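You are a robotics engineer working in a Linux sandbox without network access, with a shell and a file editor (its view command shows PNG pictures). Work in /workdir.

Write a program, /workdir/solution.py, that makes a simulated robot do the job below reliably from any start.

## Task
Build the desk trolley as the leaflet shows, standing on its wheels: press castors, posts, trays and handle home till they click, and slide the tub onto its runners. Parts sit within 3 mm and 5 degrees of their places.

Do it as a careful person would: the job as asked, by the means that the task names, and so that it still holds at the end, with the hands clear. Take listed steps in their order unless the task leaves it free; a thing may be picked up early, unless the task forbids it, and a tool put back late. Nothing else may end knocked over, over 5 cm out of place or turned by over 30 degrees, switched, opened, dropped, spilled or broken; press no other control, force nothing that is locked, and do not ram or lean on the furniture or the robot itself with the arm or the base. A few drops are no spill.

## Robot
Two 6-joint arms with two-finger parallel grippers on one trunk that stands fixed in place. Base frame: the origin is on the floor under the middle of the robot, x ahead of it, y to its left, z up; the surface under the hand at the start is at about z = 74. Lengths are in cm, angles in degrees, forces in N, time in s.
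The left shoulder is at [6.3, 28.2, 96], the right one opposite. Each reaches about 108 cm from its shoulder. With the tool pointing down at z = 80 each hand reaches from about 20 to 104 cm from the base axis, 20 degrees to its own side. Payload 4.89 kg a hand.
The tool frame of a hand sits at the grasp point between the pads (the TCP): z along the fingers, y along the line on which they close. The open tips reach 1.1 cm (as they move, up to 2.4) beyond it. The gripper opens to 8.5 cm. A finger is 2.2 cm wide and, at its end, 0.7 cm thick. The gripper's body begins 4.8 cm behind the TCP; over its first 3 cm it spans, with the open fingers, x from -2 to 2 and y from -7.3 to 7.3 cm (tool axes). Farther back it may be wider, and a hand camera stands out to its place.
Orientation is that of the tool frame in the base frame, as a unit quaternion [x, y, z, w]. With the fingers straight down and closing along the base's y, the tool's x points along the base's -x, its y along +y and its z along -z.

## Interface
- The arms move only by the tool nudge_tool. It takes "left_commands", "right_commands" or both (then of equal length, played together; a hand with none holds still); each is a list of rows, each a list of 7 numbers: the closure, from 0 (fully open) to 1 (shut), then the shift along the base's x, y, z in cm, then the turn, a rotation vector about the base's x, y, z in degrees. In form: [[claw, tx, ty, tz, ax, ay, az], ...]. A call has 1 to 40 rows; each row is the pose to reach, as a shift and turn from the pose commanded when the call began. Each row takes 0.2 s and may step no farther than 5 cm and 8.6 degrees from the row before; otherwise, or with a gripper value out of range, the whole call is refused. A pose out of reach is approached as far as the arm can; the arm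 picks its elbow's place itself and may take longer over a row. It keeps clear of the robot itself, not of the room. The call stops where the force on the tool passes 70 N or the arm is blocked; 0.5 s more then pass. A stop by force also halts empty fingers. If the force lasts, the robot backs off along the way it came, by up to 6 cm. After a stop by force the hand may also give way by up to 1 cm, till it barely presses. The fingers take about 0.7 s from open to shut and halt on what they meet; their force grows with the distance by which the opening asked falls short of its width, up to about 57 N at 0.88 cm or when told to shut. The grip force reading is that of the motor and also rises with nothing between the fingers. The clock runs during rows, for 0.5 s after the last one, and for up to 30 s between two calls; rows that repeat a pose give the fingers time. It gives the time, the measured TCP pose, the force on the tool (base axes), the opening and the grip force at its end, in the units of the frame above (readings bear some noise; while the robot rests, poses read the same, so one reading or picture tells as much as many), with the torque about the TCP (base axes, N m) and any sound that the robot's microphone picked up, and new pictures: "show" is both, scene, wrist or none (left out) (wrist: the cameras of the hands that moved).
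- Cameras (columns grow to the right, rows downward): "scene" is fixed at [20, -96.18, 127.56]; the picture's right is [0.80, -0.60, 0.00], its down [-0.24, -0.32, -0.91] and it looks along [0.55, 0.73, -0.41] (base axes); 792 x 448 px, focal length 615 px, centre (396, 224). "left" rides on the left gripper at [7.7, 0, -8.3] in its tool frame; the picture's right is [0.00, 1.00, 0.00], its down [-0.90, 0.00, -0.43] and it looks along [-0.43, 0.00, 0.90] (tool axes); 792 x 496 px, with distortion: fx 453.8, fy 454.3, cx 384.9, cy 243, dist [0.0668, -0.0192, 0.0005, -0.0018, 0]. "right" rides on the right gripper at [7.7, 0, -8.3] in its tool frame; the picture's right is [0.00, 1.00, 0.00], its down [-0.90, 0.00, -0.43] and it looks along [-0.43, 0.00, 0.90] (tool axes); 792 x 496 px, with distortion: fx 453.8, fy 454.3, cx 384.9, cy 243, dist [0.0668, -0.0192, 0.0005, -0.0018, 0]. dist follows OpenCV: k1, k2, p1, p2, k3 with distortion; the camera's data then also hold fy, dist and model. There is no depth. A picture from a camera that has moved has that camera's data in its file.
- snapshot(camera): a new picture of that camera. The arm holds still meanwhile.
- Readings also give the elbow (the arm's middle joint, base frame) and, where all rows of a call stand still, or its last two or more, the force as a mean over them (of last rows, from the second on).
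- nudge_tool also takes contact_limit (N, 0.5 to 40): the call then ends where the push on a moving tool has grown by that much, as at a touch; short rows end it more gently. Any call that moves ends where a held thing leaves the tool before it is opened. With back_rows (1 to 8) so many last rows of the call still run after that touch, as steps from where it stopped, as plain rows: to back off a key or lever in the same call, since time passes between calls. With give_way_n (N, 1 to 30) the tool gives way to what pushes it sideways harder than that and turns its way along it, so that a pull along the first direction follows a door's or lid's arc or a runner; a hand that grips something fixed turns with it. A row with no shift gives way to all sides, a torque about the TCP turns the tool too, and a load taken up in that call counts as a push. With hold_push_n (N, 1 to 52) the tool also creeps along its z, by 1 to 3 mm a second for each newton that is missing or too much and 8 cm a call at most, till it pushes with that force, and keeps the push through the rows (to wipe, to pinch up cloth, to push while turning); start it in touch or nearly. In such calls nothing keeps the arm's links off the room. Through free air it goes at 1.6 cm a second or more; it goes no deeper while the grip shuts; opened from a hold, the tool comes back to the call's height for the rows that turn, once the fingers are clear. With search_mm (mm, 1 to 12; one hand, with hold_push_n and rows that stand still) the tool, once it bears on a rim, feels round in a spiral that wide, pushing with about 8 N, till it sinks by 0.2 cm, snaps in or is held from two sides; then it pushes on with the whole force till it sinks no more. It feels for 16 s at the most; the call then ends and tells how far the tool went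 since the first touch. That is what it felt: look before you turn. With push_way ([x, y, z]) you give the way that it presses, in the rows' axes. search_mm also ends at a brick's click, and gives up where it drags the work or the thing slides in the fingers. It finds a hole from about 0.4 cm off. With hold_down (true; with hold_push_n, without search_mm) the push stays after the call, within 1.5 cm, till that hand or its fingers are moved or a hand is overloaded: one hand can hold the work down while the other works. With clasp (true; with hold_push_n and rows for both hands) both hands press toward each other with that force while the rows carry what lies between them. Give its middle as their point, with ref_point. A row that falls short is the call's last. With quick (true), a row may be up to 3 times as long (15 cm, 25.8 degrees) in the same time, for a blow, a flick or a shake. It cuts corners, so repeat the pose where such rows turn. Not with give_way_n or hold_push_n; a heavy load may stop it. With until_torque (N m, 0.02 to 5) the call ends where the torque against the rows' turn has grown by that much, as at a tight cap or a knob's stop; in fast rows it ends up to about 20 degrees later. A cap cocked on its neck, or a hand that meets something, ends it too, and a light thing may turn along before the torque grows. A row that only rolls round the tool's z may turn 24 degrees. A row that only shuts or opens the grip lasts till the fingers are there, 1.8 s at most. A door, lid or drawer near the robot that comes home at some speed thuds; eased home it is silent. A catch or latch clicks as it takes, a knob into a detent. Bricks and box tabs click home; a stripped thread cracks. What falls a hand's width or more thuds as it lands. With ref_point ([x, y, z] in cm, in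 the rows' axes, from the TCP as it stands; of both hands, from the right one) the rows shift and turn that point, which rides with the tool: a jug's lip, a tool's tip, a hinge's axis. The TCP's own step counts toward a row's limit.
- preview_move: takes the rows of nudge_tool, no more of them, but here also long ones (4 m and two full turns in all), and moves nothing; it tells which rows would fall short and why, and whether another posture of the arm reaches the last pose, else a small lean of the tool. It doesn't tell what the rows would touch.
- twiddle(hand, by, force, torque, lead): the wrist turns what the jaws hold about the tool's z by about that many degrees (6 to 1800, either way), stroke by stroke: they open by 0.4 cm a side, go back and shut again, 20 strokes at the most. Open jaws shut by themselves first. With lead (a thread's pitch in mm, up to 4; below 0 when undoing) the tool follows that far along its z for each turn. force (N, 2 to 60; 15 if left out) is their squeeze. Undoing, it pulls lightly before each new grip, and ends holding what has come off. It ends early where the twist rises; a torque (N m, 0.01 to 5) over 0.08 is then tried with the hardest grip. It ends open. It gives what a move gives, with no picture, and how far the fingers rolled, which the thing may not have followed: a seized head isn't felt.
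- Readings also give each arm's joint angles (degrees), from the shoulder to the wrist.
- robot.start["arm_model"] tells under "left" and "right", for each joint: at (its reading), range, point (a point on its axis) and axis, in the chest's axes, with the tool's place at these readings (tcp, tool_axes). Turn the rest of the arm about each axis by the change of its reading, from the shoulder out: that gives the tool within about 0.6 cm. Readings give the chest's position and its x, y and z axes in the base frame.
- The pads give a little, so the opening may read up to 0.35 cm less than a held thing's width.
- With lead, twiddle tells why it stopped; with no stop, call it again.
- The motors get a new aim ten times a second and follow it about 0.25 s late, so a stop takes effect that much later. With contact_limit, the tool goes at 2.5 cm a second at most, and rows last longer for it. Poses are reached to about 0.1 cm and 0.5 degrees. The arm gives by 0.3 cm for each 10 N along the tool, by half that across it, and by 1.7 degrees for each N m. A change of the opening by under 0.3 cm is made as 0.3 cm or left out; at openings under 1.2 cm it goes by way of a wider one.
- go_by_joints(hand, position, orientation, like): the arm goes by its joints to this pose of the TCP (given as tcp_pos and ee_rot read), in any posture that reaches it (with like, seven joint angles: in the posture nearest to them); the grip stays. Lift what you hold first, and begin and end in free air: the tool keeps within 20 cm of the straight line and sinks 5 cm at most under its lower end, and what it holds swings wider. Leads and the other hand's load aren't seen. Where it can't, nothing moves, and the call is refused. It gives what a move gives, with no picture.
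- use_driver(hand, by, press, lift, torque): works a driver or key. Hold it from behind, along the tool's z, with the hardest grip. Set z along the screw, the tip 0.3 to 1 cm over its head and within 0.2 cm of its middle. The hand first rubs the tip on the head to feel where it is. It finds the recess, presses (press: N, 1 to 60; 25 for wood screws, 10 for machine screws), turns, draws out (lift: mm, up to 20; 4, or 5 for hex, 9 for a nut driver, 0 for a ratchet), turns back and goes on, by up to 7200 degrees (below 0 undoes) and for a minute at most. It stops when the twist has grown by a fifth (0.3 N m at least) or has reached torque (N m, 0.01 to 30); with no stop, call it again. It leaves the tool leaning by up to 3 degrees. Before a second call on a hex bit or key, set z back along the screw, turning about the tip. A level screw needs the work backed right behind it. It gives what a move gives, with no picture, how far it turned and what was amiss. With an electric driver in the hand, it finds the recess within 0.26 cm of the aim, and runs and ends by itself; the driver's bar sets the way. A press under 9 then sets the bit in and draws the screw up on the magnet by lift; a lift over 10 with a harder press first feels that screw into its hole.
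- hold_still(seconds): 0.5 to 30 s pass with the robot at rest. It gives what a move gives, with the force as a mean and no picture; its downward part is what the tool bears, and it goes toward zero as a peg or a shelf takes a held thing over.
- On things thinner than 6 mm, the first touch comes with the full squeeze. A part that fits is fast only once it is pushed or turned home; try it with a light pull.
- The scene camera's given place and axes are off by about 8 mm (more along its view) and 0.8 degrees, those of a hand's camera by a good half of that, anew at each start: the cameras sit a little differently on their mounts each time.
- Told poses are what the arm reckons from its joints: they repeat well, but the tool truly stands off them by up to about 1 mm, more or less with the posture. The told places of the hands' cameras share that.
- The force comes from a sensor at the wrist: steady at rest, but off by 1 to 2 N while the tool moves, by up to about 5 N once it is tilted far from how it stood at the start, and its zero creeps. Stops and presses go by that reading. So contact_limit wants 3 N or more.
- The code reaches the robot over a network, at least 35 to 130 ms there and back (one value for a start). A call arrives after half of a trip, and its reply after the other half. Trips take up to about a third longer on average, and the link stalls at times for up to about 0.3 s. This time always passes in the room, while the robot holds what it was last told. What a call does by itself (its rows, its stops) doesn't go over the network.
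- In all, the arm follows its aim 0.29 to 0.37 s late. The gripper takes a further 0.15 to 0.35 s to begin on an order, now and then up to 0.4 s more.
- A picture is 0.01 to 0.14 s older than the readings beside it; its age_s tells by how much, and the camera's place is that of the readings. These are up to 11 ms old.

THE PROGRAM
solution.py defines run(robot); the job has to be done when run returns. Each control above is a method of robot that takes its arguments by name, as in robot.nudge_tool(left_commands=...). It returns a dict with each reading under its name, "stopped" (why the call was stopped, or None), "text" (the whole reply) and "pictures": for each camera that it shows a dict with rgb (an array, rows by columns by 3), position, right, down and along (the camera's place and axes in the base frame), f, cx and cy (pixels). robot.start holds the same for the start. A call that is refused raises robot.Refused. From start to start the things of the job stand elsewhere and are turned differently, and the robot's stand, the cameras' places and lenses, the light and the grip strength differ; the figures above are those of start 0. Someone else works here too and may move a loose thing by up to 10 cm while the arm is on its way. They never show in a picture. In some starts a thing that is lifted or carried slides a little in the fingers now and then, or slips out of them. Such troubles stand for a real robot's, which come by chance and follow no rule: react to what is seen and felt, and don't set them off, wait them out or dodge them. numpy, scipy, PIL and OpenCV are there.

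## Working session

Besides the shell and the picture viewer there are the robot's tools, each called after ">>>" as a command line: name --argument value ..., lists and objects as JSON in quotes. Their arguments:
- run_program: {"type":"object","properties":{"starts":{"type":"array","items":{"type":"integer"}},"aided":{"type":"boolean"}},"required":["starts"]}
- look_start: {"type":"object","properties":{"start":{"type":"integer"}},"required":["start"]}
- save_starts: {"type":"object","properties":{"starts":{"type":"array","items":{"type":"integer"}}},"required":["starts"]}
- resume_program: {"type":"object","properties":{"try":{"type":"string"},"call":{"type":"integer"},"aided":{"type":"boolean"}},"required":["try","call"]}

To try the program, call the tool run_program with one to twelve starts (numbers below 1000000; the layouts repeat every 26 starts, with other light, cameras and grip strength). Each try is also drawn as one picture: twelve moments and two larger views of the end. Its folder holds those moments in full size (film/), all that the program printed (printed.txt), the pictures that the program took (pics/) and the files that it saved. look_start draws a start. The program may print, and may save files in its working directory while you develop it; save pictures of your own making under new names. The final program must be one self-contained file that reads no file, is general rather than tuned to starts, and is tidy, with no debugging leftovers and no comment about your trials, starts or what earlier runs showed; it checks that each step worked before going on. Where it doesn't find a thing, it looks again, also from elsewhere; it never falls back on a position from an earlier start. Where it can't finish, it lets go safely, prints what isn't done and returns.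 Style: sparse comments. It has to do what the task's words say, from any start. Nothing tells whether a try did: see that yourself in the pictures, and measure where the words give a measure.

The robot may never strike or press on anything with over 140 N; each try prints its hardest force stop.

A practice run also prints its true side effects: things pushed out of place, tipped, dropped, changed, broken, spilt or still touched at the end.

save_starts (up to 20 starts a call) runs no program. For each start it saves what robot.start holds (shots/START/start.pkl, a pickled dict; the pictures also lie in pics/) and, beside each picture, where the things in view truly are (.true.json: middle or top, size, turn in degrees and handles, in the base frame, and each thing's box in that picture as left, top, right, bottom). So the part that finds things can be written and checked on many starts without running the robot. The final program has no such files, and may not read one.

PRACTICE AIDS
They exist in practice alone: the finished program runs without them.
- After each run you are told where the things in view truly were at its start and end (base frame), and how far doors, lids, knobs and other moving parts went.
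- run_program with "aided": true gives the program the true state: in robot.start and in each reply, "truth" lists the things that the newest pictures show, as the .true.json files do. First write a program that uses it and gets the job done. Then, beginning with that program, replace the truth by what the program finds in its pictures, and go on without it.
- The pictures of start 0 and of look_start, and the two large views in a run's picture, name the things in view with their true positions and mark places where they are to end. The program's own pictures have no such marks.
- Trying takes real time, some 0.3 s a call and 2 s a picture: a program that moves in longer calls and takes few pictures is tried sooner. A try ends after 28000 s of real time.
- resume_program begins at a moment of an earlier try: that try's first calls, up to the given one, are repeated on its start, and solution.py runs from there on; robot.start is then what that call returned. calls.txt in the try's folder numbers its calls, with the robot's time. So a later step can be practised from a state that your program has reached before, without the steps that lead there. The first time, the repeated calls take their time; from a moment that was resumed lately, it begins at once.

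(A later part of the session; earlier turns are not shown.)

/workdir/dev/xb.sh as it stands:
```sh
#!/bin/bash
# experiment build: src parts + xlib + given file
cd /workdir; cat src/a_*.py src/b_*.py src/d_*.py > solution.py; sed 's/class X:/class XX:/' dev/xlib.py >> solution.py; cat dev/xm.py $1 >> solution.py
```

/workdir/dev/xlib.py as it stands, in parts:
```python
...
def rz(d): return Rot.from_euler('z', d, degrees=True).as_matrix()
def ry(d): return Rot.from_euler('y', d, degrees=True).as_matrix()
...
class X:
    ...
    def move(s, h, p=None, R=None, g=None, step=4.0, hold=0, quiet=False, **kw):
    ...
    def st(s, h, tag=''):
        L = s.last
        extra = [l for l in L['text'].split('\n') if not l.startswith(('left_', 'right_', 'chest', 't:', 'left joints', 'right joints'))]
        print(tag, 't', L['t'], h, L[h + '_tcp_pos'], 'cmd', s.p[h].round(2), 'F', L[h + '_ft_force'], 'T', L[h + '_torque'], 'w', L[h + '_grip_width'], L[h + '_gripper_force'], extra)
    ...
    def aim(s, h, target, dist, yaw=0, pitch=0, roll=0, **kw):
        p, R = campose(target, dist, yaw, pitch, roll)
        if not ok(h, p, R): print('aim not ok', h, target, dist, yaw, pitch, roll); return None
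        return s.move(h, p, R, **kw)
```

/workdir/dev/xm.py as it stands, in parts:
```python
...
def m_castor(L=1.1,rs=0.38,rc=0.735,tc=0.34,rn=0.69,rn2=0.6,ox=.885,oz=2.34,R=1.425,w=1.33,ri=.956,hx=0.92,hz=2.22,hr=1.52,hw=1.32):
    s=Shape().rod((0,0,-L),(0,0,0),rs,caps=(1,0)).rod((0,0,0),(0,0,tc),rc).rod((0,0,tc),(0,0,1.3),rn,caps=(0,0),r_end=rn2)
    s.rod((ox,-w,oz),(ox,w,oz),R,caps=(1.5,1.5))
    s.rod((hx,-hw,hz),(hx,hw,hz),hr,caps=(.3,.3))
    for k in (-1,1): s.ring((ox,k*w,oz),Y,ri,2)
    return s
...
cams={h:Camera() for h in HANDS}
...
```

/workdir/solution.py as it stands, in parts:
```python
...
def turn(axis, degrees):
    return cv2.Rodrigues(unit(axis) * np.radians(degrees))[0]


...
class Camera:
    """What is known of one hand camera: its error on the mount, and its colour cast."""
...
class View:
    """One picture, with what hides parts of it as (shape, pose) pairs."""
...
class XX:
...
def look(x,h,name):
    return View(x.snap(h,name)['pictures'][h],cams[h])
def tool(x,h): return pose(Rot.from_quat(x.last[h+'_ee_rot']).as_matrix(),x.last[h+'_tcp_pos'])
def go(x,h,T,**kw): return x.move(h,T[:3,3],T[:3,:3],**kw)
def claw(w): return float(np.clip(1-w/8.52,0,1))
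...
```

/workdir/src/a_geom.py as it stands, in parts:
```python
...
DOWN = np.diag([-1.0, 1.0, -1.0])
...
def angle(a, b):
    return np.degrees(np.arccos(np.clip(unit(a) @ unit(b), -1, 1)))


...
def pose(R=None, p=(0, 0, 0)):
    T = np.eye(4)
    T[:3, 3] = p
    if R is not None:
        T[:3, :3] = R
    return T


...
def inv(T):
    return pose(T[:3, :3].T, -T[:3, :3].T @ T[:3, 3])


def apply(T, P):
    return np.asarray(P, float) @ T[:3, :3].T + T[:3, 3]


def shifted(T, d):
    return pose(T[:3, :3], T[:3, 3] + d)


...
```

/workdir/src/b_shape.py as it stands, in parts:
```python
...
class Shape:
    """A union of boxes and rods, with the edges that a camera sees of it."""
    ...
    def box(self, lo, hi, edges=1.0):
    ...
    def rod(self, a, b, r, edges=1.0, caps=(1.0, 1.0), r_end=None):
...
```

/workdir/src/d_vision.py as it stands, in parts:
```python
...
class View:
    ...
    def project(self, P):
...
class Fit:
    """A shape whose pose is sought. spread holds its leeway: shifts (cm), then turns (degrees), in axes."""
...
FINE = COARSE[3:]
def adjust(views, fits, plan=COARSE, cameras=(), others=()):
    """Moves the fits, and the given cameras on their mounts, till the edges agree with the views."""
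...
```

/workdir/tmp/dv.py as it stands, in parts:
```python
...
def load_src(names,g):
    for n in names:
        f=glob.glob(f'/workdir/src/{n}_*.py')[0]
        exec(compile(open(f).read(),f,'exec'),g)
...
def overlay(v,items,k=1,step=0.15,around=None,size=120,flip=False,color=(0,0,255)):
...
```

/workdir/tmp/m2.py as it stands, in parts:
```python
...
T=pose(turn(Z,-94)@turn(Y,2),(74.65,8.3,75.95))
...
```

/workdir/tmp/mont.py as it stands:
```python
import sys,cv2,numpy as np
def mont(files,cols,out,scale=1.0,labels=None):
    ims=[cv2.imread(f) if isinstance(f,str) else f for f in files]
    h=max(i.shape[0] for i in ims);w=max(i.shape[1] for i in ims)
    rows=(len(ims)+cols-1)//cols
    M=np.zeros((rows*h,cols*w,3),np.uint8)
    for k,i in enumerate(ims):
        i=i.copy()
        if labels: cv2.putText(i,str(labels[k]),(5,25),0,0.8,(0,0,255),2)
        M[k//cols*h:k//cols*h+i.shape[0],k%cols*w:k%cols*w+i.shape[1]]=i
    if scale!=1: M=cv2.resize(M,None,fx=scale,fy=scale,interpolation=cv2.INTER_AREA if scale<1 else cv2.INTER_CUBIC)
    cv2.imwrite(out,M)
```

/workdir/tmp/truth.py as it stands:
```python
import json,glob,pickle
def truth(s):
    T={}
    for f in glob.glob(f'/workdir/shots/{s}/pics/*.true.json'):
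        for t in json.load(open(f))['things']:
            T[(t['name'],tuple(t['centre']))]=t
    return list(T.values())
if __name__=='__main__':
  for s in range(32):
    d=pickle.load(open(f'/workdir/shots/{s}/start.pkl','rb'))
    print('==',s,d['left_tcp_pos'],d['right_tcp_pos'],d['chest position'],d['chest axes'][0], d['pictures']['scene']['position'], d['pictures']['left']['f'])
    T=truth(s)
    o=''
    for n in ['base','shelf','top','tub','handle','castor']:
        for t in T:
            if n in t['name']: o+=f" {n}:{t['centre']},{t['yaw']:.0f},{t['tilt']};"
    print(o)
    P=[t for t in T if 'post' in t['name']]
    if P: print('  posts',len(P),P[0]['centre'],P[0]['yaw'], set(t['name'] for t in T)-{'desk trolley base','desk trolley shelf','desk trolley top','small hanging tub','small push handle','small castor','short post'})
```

View /workdir/tmp/a.png

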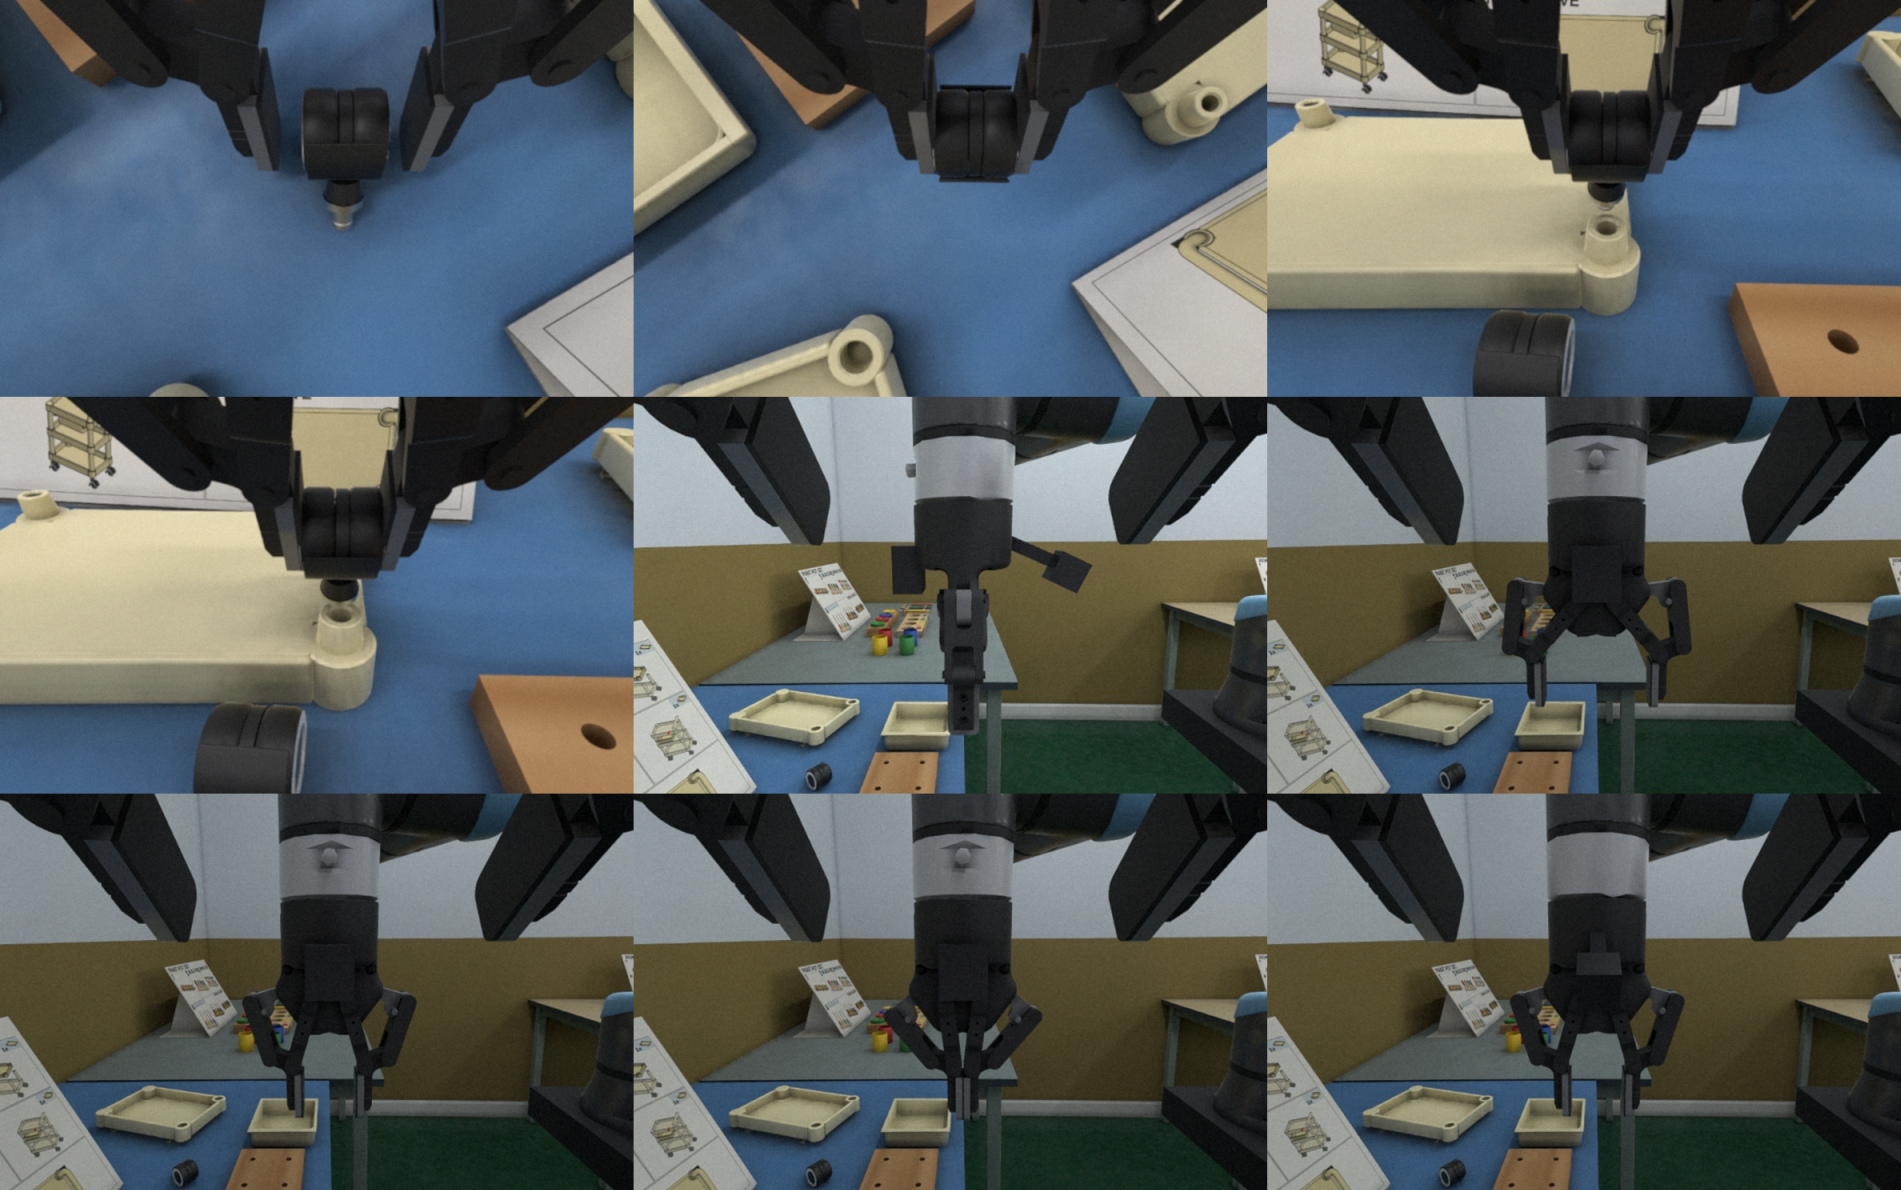

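```bash
cd /workdir
cd tmp; cat > v1.py <<'E'
from dv import *
load_src('abd',globals())
from truth import truth
ims=[];lab=[]
for s in (7,9,10,14,15,17,19,24):
    d=pickle.load(open(f'../shots/{s}/start.pkl','rb'))
    for t in truth(s):
        if 'castor' in t['name'] and t['tilt']!=52:
            for c in ('right','scene'):
                v=View(d['pictures'][c],Camera())
                R=turn(Z,t['yaw'])@turn(Y,t['tilt'])
                ims.append(overlay(v,[],3,around=np.array(t['centre'])+[0,0,1],size=100,flip=c!='scene')); lab.append(f"{s} {t['yaw']:.0f} {t['tilt']}")
mont(ims,6,'a.png',1,lab)
E
python3 v1.py
```

```text
(no output)
```

View /workdir/tmp/a.png

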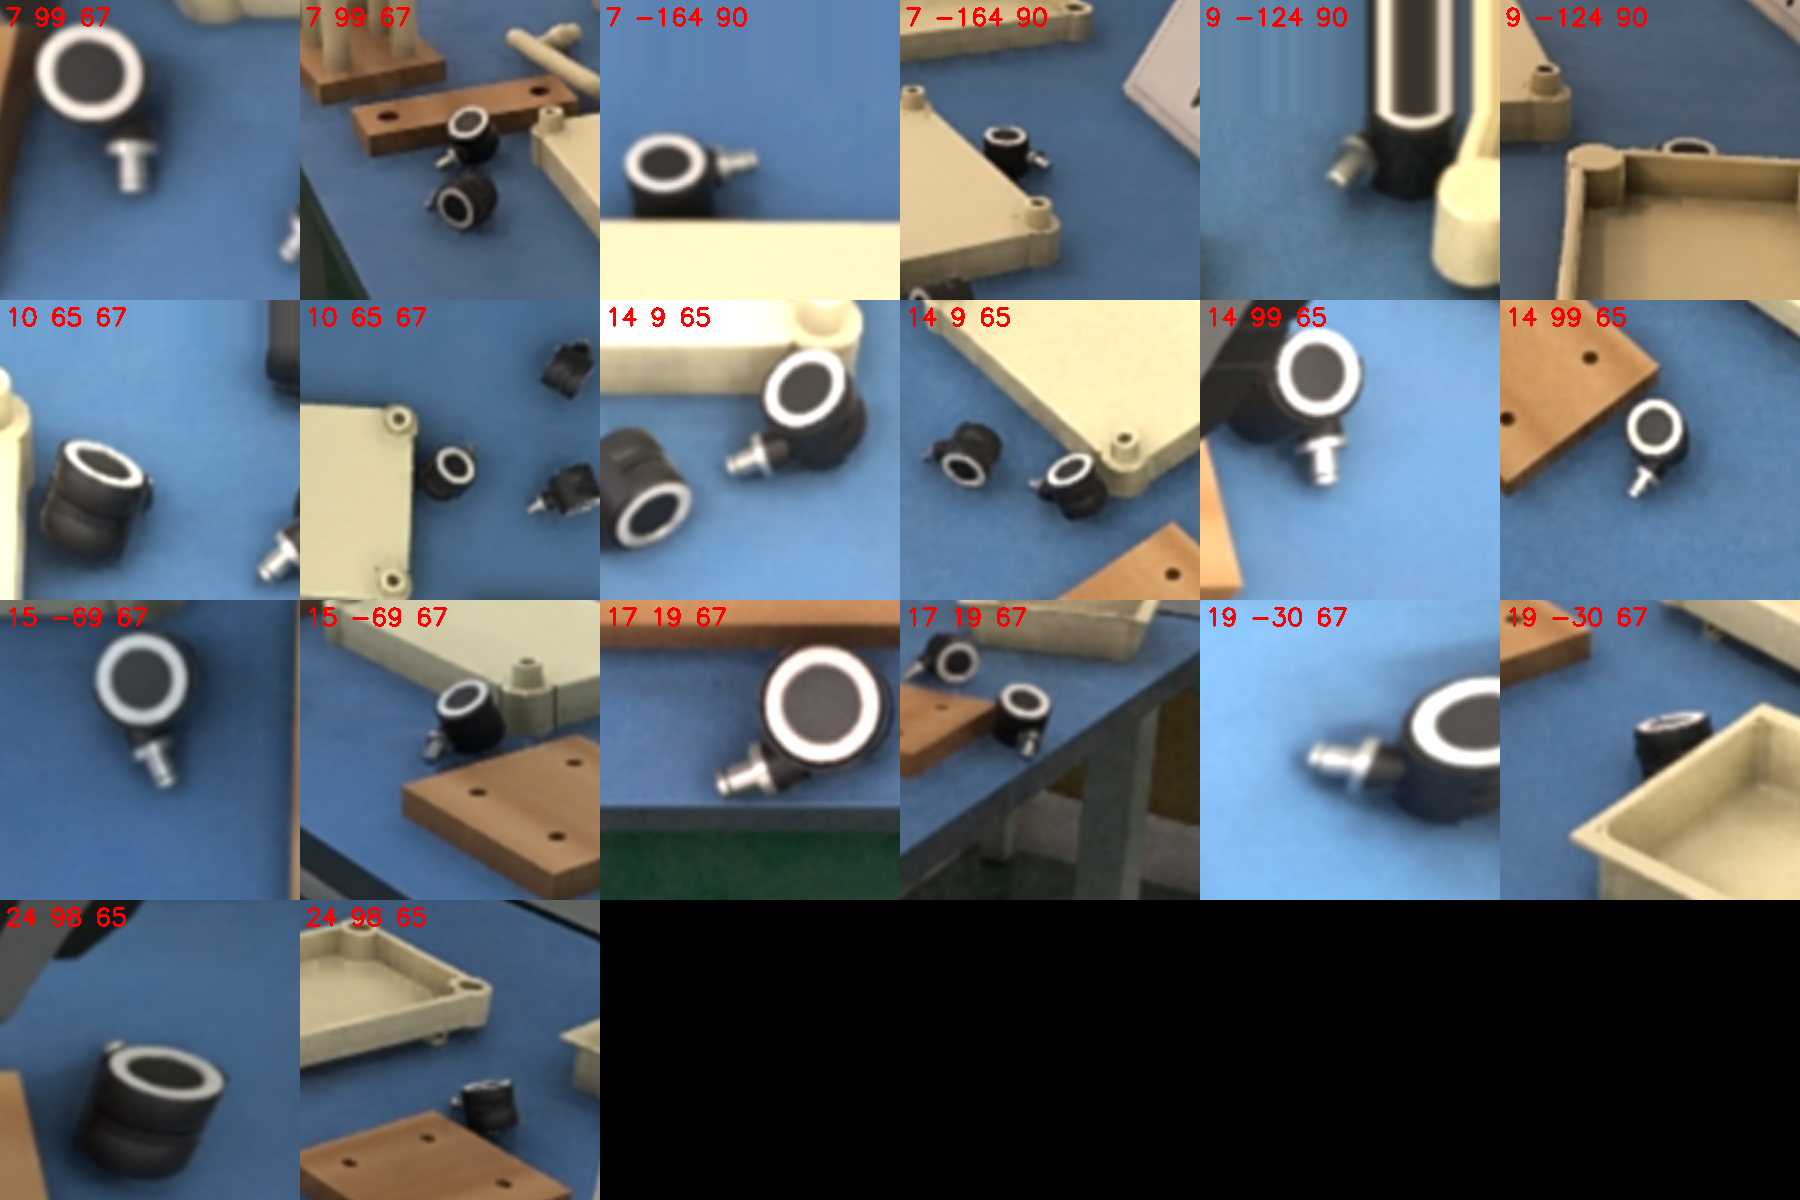

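```bash
cd /workdir; cat >> dev/xm.py <<'E'
def tr(r,name):
    return [(t['centre'],t['yaw'],t['tilt']) for t in r['truth'] if name in t['name']]
AX=np.array([0.885,0,2.34])
E
cat > dev/e2.py <<'E'
def run(robot):
    x=XX(robot); h='right'
    C=pose(turn(Z,143)@turn(Y,52.3),(84.03,-33.17,75.0))
    ax=apply(C,AX)
    G=pose(rz(143-180)@DOWN,ax+[0,0,0.9])
    go(x,h,shifted(G,[0,0,8]),g=claw(4.5)); go(x,h,G,step=2,hold=1)
    x.move(h,g=1,hold=5); x.st(h,'grip')
    a_t=apply(inv(tool(x,h)),ax)
    go(x,h,shifted(G,[0,0,8]))
    hole=np.array([81.385-5.7,-11.479+9.2,73.95+3.92])
    P=hole+[0,0,7]
    x.move(h,P,DOWN)
    x.move('left',[70,12,100],rz(-90)@DOWN)
    x.aim('left',hole+[0,0,3],19,-90,62)
    def meas(tag):
        v=look(x,'left',tag); look(x,h,tag+'r'); Tt=tool(x,h)
        best=None
        for sg in (0,180):
          for a in (-25,-12,0,12):
            R=rz(sg)@ry(a); T=pose(R,apply(Tt,a_t)-R@AX)
            f=adjust([v],[Fit(m_castor(),T,[.2,.05,.2,.5,10,.5],pivot=AX)],((6,False),)+FINE)
            if best is None or f.score>best.score: best=f
        print(tag,'tilt',angle(best.T[:3,2],Z).round(1),best.T[:3,2],'tip',apply(best.T,(0,0,-1.1))-hole,'axle',apply(inv(Tt),apply(best.T,AX)),round(best.score,2),tr(robot.snapshot(camera='left'),'castor'))
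        cv2.imwrite(tag+'o.png',v.rgb if 0 else cv2.getRectSubPix(np.clip(v.image[...,::-1]*1.5,0,255).astype(np.uint8),(220,220),tuple(v.project(apply(best.T,[[0,0,0.5]]))[0]))[::-1,::-1])
        return best
    meas('p0')
    for k,a in enumerate((-25,15,-25)):
        R=ry(a)@DOWN; x.move(h,P-R@a_t-[0,0,0.9],R); f=meas(f'p{k+1}')
E
dev/xb.sh dev/e2.py
```

```text
(no output)
```

>>> run_program --starts '[0]' --aided true

```text
start 0: the program ran to its end; ended at 23 s after 22 calls; force stops 0; side effects: dt castor3 wheel is still touched; picture: runs/007_start0/film.png
truly, at the start (base frame, cm): desk trolley base middle [81.5, -11.5, 75.3], turned -90.0 degrees; small hanging tub middle [68.2, -46.8, 75.8], turned -91.0 degrees; small castor middle [65.5, -22.8, 74.7], turned -5.0 degrees; small castor middle [68.9, -17.8, 74.7], turned -5.0 degrees; small castor middle [84.4, -33.4, 74.7], turned 143.0 degrees; small castor middle [63.6, -16.3, 74.7], turned -46.0 degrees; short post middle [64.3, 33.3, 79.5], turned -92.0 degrees; short post middle [64.1, 28.3, 79.5], turned -92.0 degrees; short post middle [63.9, 23.3, 79.5], turned -92.0 degrees; short post middle [63.7, 18.3, 79.5], turned -92.0 degrees; desk trolley shelf middle [92.6, 27.0, 75.3], turned -26.0 degrees; desk trolley top middle [93.9, -50.8, 75.8], turned 162.0 degrees; small push handle middle [74.6, 7.1, 78.3], turned -94.0 degrees; short post middle [69.7, 33.1, 79.5], turned -92.0 degrees; short post middle [69.5, 28.1, 79.5], turned -92.0 degrees; short post middle [69.3, 23.1, 79.5], turned -92.0 degrees
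truly, at the end (base frame, cm): desk trolley base middle [81.5, -11.5, 75.3], turned -90.0 degrees; small hanging tub middle [68.2, -46.8, 75.8], turned -91.0 degrees; small castor middle [65.5, -22.8, 74.7], turned -5.0 degrees; small castor middle [68.9, -17.8, 74.7], turned -5.0 degrees; small castor middle [76.2, -2.3, 81.0], turned 180.0 degrees; small castor middle [63.6, -16.3, 74.7], turned -46.0 degrees; short post middle [64.3, 33.3, 79.5], turned -92.0 degrees; short post middle [64.1, 28.3, 79.5], turned -92.0 degrees; short post middle [63.9, 23.3, 79.5], turned -92.0 degrees; short post middle [63.7, 18.3, 79.5], turned -92.0 degrees; desk trolley shelf middle [92.6, 27.0, 75.3], turned -26.0 degrees; desk trolley top middle [93.9, -50.8, 75.8], turned 162.0 degrees; small push handle middle [74.6, 7.1, 78.3], turned -94.0 degrees; short post middle [69.7, 33.1, 79.5], turned -92.0 degrees; short post middle [69.5, 28.1, 79.5], turned -92.0 degrees; short post middle [69.3, 23.1, 79.5], turned -92.0 degrees
grip t 6.5 right [82.11, -31.76, 76.62] cmd [ 82.12 -31.73  76.63] F [0.6, 0.2, -0.1] T [-0.03, 0.1, 0.01] w 2.71 56.4 []
p0 tilt 22.8 [-0.39  0.    0.92] tip [0.54 0.03 2.59] axle [0.01 0.04 0.86] 0.42 [([65.5, -22.8, 74.7], -5.0, 52), ([68.9, -17.8, 74.7], -5.0, 52), ([76.0, -2.3, 80.9], -180.0, 16), ([63.6, -16.3, 74.7], -46.0, 52)]
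p1 tilt 9.8 [ 0.17 -0.    0.99] tip [ 0.32 -0.03  2.58] axle [0.01 0.03 0.9 ] 0.38 [([65.5, -22.8, 74.7], -5.0, 52), ([68.9, -17.8, 74.7], -5.0, 52), ([76.1, -2.3, 81.0], -180.0, 14), ([63.6, -16.3, 74.7], -46.0, 52)]
p2 tilt 26.2 [-0.44  0.    0.9 ] tip [0.69 0.04 2.58] axle [0.02 0.03 0.9 ] 0.36 [([65.5, -22.8, 74.7], -5.0, 52), ([68.9, -17.8, 74.7], -5.0, 52), ([75.7, -2.3, 80.8], -180.0, 21), ([63.6, -16.3, 74.7], -46.0, 52)]
p3 tilt 22.3 [0.38 0.   0.93] tip [-0.43  0.01  2.66] axle [-0.04  0.03  0.89] 0.38 [([65.5, -22.8, 74.7], -5.0, 52), ([68.9, -17.8, 74.7], -5.0, 52), ([76.2, -2.3, 81.0], 180.0, 14), ([63.6, -16.3, 74.7], -46.0, 52)]
```

```bash
cd /workdir/tmp; python3 -c "
from dv import *
d='../runs/007_start0/'
mont([cv2.resize(cv2.imread(d+f'p{i}o.png'),None,fx=1.6,fy=1.6) for i in range(4)]+[cv2.resize(cv2.imread(d+f'p{i}r.png')[200:420,250:470][::-1,::-1],None,fx=1.6,fy=1.6) for i in range(4)],4,'a.png')
"
```

```text
(no output)
```

View /workdir/tmp/a.png

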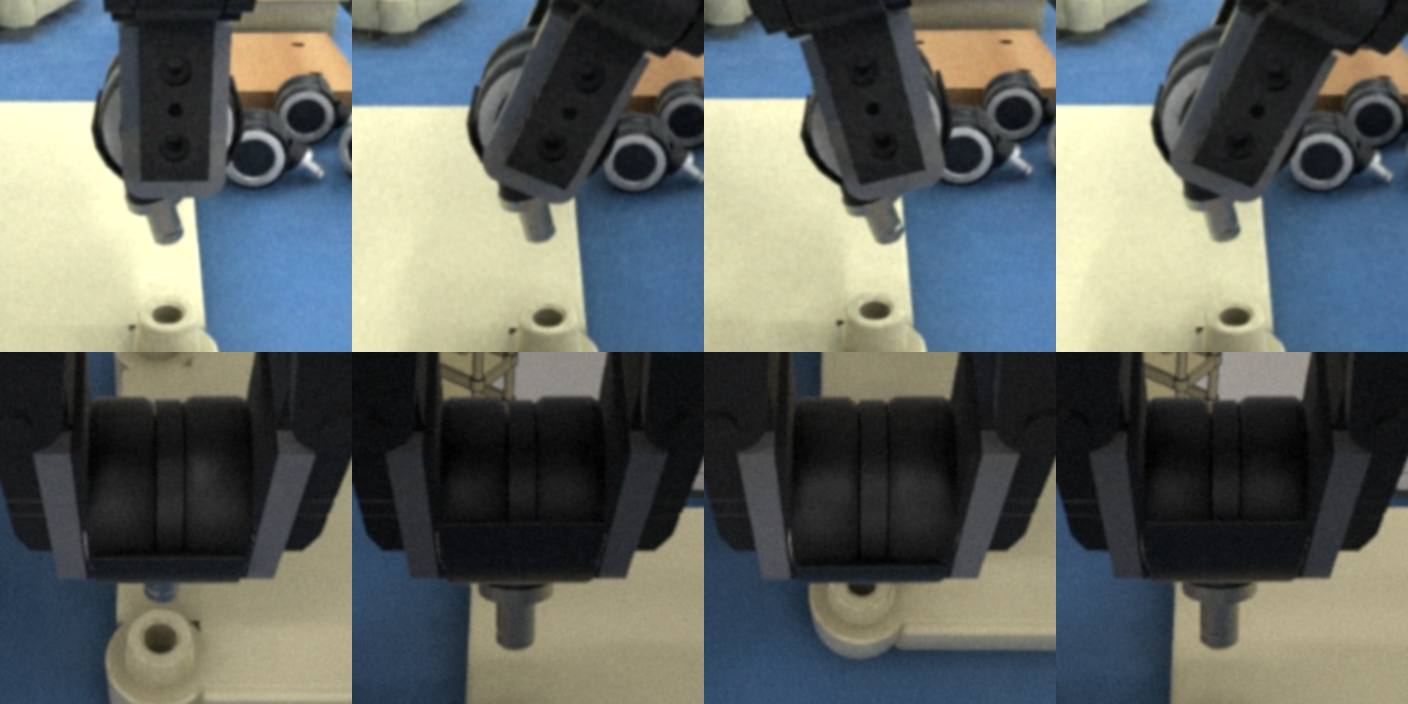

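```bash
cd /workdir
cat > dev/e3.py <<'E'
def run(robot):
    x=XX(robot) if 'right_tcp_pos' in robot.start else None
    if x is None:
        robot.start=robot.hold_still(seconds=0.5); x=XX(robot)
    h='right'; x.g[h]=1
    a_t=np.array([0,0,0.9])
    hole=np.array([81.385-5.7,-11.479+9.2,73.95+3.92])
    R=x.R[h]
    ims=[]
    def at(dx,dz,dy=0,pic=True):
        x.move(h,hole+[dx,dy,3.44+dz]-R@a_t,R,hold=1)
        L=x.last; a=apply(tool(x,h),a_t)-hole-[0,0,3.44]
        s=''
        if pic:
            r=robot.snapshot(camera='left'); s=[t for t in tr(r,'castor') if t[0][2]>76],tr(r,'base')
            v=View(r['pictures']['left'],cams['left'])
            ims.append(cv2.getRectSubPix(np.clip(v.image[...,::-1]*1.5,0,255).astype(np.uint8),(160,160),tuple(v.project(np.array([hole+[0,0,1]]))[0]))[::-1,::-1])
        print((dx,dz),a,'F',L[h+'_ft_force'],s,[l for l in L['text'].split('\n') if not l.startswith(('left','right','chest','t:'))])
    for dx,dz in ((0,0.5),(0,0.1),(0,-0.1),(0,-0.3),(-0.3,-0.3),(-0.6,-0.4),(-0.885,-0.5),(-0.885,-0.8),(-0.885,-1.1),(-0.885,-1.4),(-0.885,-1.7),(-0.885,-2.0),(-0.885,-2.4),(-0.885,-2.8)):
        at(dx,dz)
        if x.last[h+'_ft_force'][2]>40: break
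    at(-0.885,-1.1)
    at(-0.885,-0.9)
    x.move(h,g=claw(4.5),hold=4); at(-0.885,4)
    while len(ims)%6: ims.append(ims[0]*0)
    cv2.imwrite('m.png',cv2.resize(np.vstack([np.hstack(ims[i:i+6]) for i in range(0,len(ims),6)]),None,fx=1.5,fy=1.5))
E
dev/xb.sh dev/e3.py; tail -3 runs/007_start0/calls.txt
```

```text
20 22.6 s snapshot
21 22.7 s snapshot
22 23.1 s snapshot
```

>>> resume_program --try "007_start0" --call 22 --aided true

```text
start 0: the program ran to its end; ended at 47 s after 35 calls; force stops 0; side effects: none; picture: runs/008_start0/film.png
truly, at the start (base frame, cm): desk trolley base middle [81.5, -11.5, 75.3], turned -90.0 degrees; small hanging tub middle [68.2, -46.8, 75.8], turned -91.0 degrees; small castor middle [65.5, -22.8, 74.7], turned -5.0 degrees; small castor middle [68.9, -17.8, 74.7], turned -5.0 degrees; small castor middle [84.4, -33.4, 74.7], turned 143.0 degrees; small castor middle [63.6, -16.3, 74.7], turned -46.0 degrees; short post middle [64.3, 33.3, 79.5], turned -92.0 degrees; short post middle [64.1, 28.3, 79.5], turned -92.0 degrees; short post middle [63.9, 23.3, 79.5], turned -92.0 degrees; short post middle [63.7, 18.3, 79.5], turned -92.0 degrees; desk trolley shelf middle [92.6, 27.0, 75.3], turned -26.0 degrees; desk trolley top middle [93.9, -50.8, 75.8], turned 162.0 degrees; small push handle middle [74.6, 7.1, 78.3], turned -94.0 degrees; short post middle [69.7, 33.1, 79.5], turned -92.0 degrees; short post middle [69.5, 28.1, 79.5], turned -92.0 degrees; short post middle [69.3, 23.1, 79.5], turned -92.0 degrees
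truly, at the end (base frame, cm): desk trolley base middle [82.0, -11.9, 75.3], turned -91.0 degrees; small hanging tub middle [68.2, -46.8, 75.8], turned -91.0 degrees; small castor middle [65.5, -22.8, 74.7], turned -5.0 degrees; small castor middle [68.9, -17.8, 74.7], turned -5.0 degrees; small castor middle [76.5, -2.6, 77.5], turned 175.0 degrees; small castor middle [63.6, -16.3, 74.7], turned -46.0 degrees; short post middle [64.3, 33.3, 79.5], turned -92.0 degrees; short post middle [64.1, 28.3, 79.5], turned -92.0 degrees; short post middle [63.9, 23.3, 79.5], turned -92.0 degrees; short post middle [63.7, 18.3, 79.5], turned -92.0 degrees; desk trolley shelf middle [92.6, 27.0, 75.3], turned -26.0 degrees; desk trolley top middle [93.9, -50.8, 75.8], turned 162.0 degrees; small push handle middle [74.6, 7.1, 78.3], turned -94.0 degrees; short post middle [69.7, 33.1, 79.5], turned -92.0 degrees; short post middle [69.5, 28.1, 79.5], turned -92.0 degrees; short post middle [69.3, 23.1, 79.5], turned -92.0 degrees
(0, 0.5) [ 0.13 -0.02  0.59] F [6.1, -2.0, 3.4] ([([76.0, -2.3, 78.9], 179.0, 20)], [([81.5, -11.5, 75.3], -90.0, 180)]) []
(0, 0.1) [ 0.15 -0.01  0.15] F [6.0, -1.2, 2.9] ([([76.0, -2.3, 78.5], 179.0, 19)], [([81.5, -11.5, 75.3], -90.0, 180)]) []
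(0, -0.1) [ 0.14 -0.05 -0.07] F [5.5, -0.9, 3.5] ([([76.0, -2.3, 78.3], 180.0, 21)], [([81.5, -11.5, 75.3], -90.0, 180)]) []
(0, -0.3) [ 0.15 -0.02 -0.16] F [5.3, -1.1, 4.9] ([], []) []
(-0.3, -0.3) [-0.06 -0.05 -0.19] F [9.6, 0.2, 4.8] ([([75.9, -2.4, 78.1], 180.0, 17)], [([81.5, -11.6, 75.3], -90.0, 180)]) []
(-0.6, -0.4) [-0.23 -0.1  -0.19] F [12.9, -1.0, 5.1] ([([75.9, -2.4, 78.1], 178.0, 15)], [([81.5, -11.6, 75.3], -90.0, 180)]) []
(-0.885, -0.5) [-0.5  -0.19 -0.34] F [18.5, -0.5, 4.4] ([], []) []
(-0.885, -0.8) [-0.48 -0.19 -0.34] F [16.9, -0.8, 10.0] ([([75.9, -2.5, 78.0], 173.0, 10)], [([81.6, -11.6, 75.3], -90.0, 180)]) []
(-0.885, -1.1) [-0.48 -0.19 -0.34] F [15.8, -1.4, 13.8] ([([75.9, -2.5, 78.0], 173.0, 10)], [([81.6, -11.6, 75.3], -90.0, 180)]) []
(-0.885, -1.4) [-0.49 -0.19 -0.35] F [14.6, -2.2, 19.2] ([([75.9, -2.5, 78.0], 173.0, 10)], [([81.6, -11.6, 75.3], -90.0, 180)]) []
(-0.885, -1.7) [-0.5  -0.19 -0.37] F [13.7, -2.8, 24.2] ([([75.9, -2.5, 78.0], 173.0, 9)], [([81.6, -11.6, 75.3], -90.0, 180)]) []
(-0.885, -2.0) [-0.55 -0.18 -0.41] F [12.7, -3.8, 29.4] ([([75.9, -2.5, 78.0], 173.0, 9)], [([81.6, -11.6, 75.3], -90.0, 180)]) []
(-0.885, -2.4) [-0.41 -0.11 -1.05] F [17.8, -1.1, 25.7] ([([76.5, -2.4, 77.5], 175.0, 0)], [([82.0, -11.7, 75.3], -91.0, 180)]) ['heard: snap']
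(-0.885, -2.8) [-0.4  -0.11 -1.05] F [14.1, -2.2, 31.8] ([([76.5, -2.4, 77.5], 175.0, 0)], [([82.0, -11.7, 75.3], -91.0, 180)]) []
(-0.885, -1.1) [-0.48 -0.16 -1.02] F [17.3, -0.3, 3.4] ([([76.4, -2.5, 77.5], 175.0, 0)], [([81.9, -11.8, 75.3], -91.0, 180)]) []
(-0.885, -0.9) [-0.51 -0.16 -0.94] F [18.0, 0.2, 1.9] ([([76.3, -2.5, 77.6], 176.0, 1)], [([81.9, -11.8, 75.4], -91.0, 179)]) []
(-0.885, 4) [-0.91 -0.01  3.99] F [1.2, -0.8, 0.5] ([([76.5, -2.6, 77.5], 175.0, 0)], [([82.0, -11.9, 75.3], -91.0, 180)]) []
```

View /workdir/runs/008_start0/film.png

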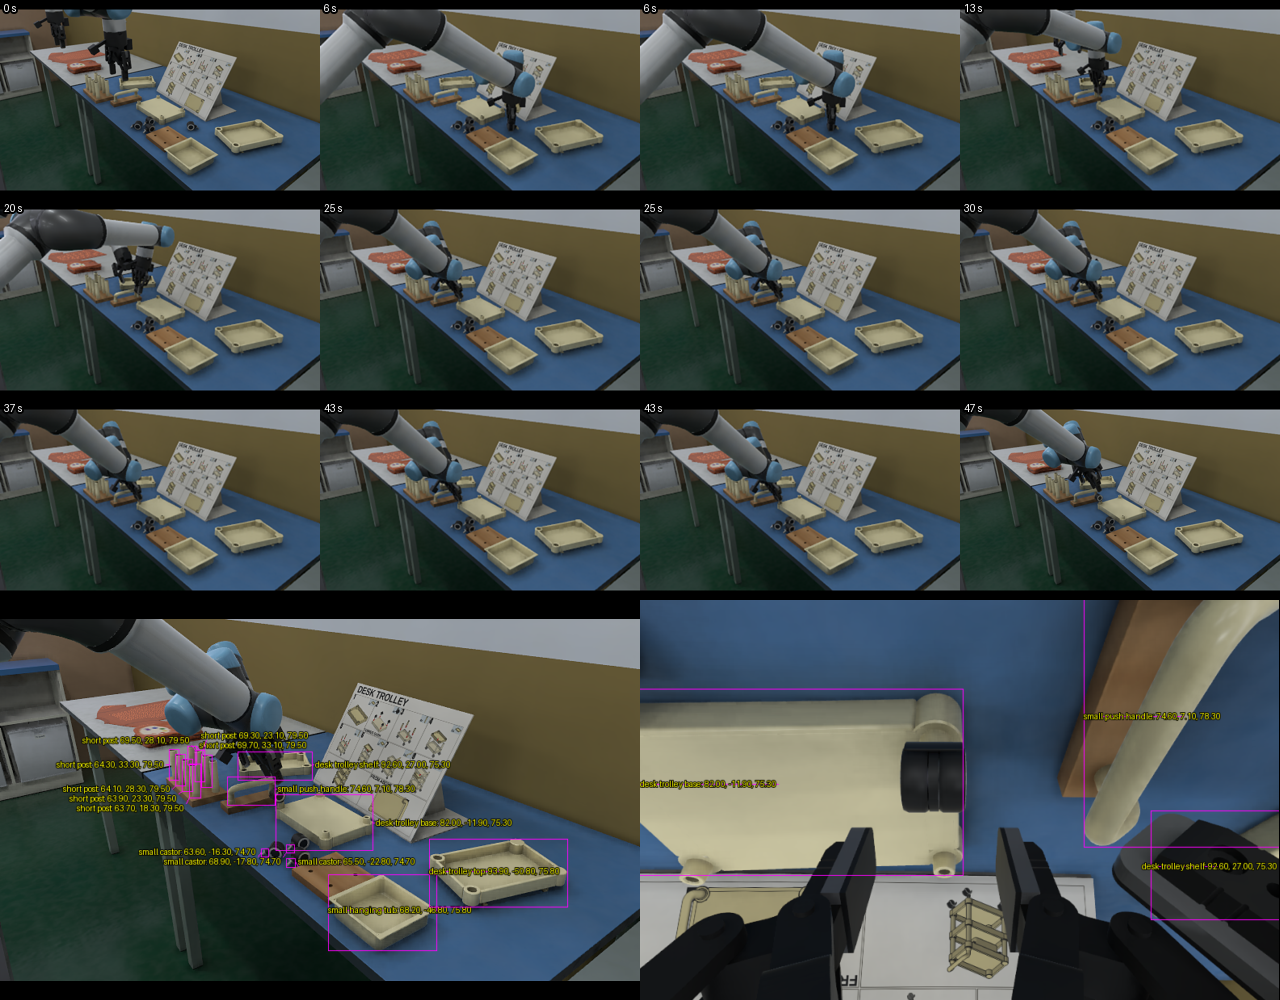

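```bash
cd /workdir
cat >> dev/xm.py <<'E'
def m_hand(w,cam=True):
    tip=2.4-5.7*(1-np.sqrt(1-(max(w/2-0.55,0)/5.7)**2)); s=Shape(); g=w/2
    for k in (-1,1):
        s.box((-1.1,k*g,tip-3.75),(1.1,k*(g+0.7),tip))
        s.box((-0.7,k*(g+0.7),tip-3.75),(0.7,k*(g+1.3),tip-0.3))
        s.box((-1.4,k*(g+0.1),tip-5.6),(1.4,k*(g+2.9),tip-3.6))
        s.rod((0,k*(g+2.2),tip-4.3),(0,k*(5.6+0.12*w),-8.4+0.0*w),1.3)
    s.box((-2,-4.4,-10),(2,4.4,-4.8))
    s.rod((0,0,-19),(0,0,-9.3),3.8)
    s.box((-5.4,-1.7,-11.2),(-2.9,1.7,-7.5))
    s.box((6.3,-1.8,-11.2),(10,1.8,-7.6))
    s.rod((3.5,0,-11.8),(7.5,0,-9.8),0.7)
    return s
E
cd tmp; cat > m3.py <<'E'
from dv import *
load_src('abd',globals())
from scipy.spatial.transform import Rotation as Rot
exec(open('../dev/xm.py').read())
def L(n,run):
    d=pickle.load(open(f'/workdir/runs/{run}/{n}.pkl','rb')); v=View(d['pic'],cams[d['cam']]); v.last=d['last']; v.truth=d.get('truth'); return v
def TT(v,h): return pose(Rot.from_quat(v.last[h+'_ee_rot']).as_matrix(),v.last[h+'_tcp_pos'])
if __name__=='__main__':
  ims=[]
  for n in ('g_side0','g_front0','g_front2','g_front5'):
    v=L(n,'006_start0'); T=TT(v,'right'); v.image*=1.8
    ims.append(overlay(v,[(m_hand(v.last['right_grip_width']),T)],1.5,0.1,apply(T,(0,0,-7)),330,True))
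  for n in ('g_own0','g_own2','g_own3','g_own5'):
    v=L(n,'006_start0'); T=TT(v,'right'); v.image*=1.8
    ims.append(overlay(v,[(m_hand(v.last['right_grip_width']),T)],1,0.05)[250:,100:595])
  mont(ims,4,'a.png')
E
python3 m3.py
```

```text
(no output)
```

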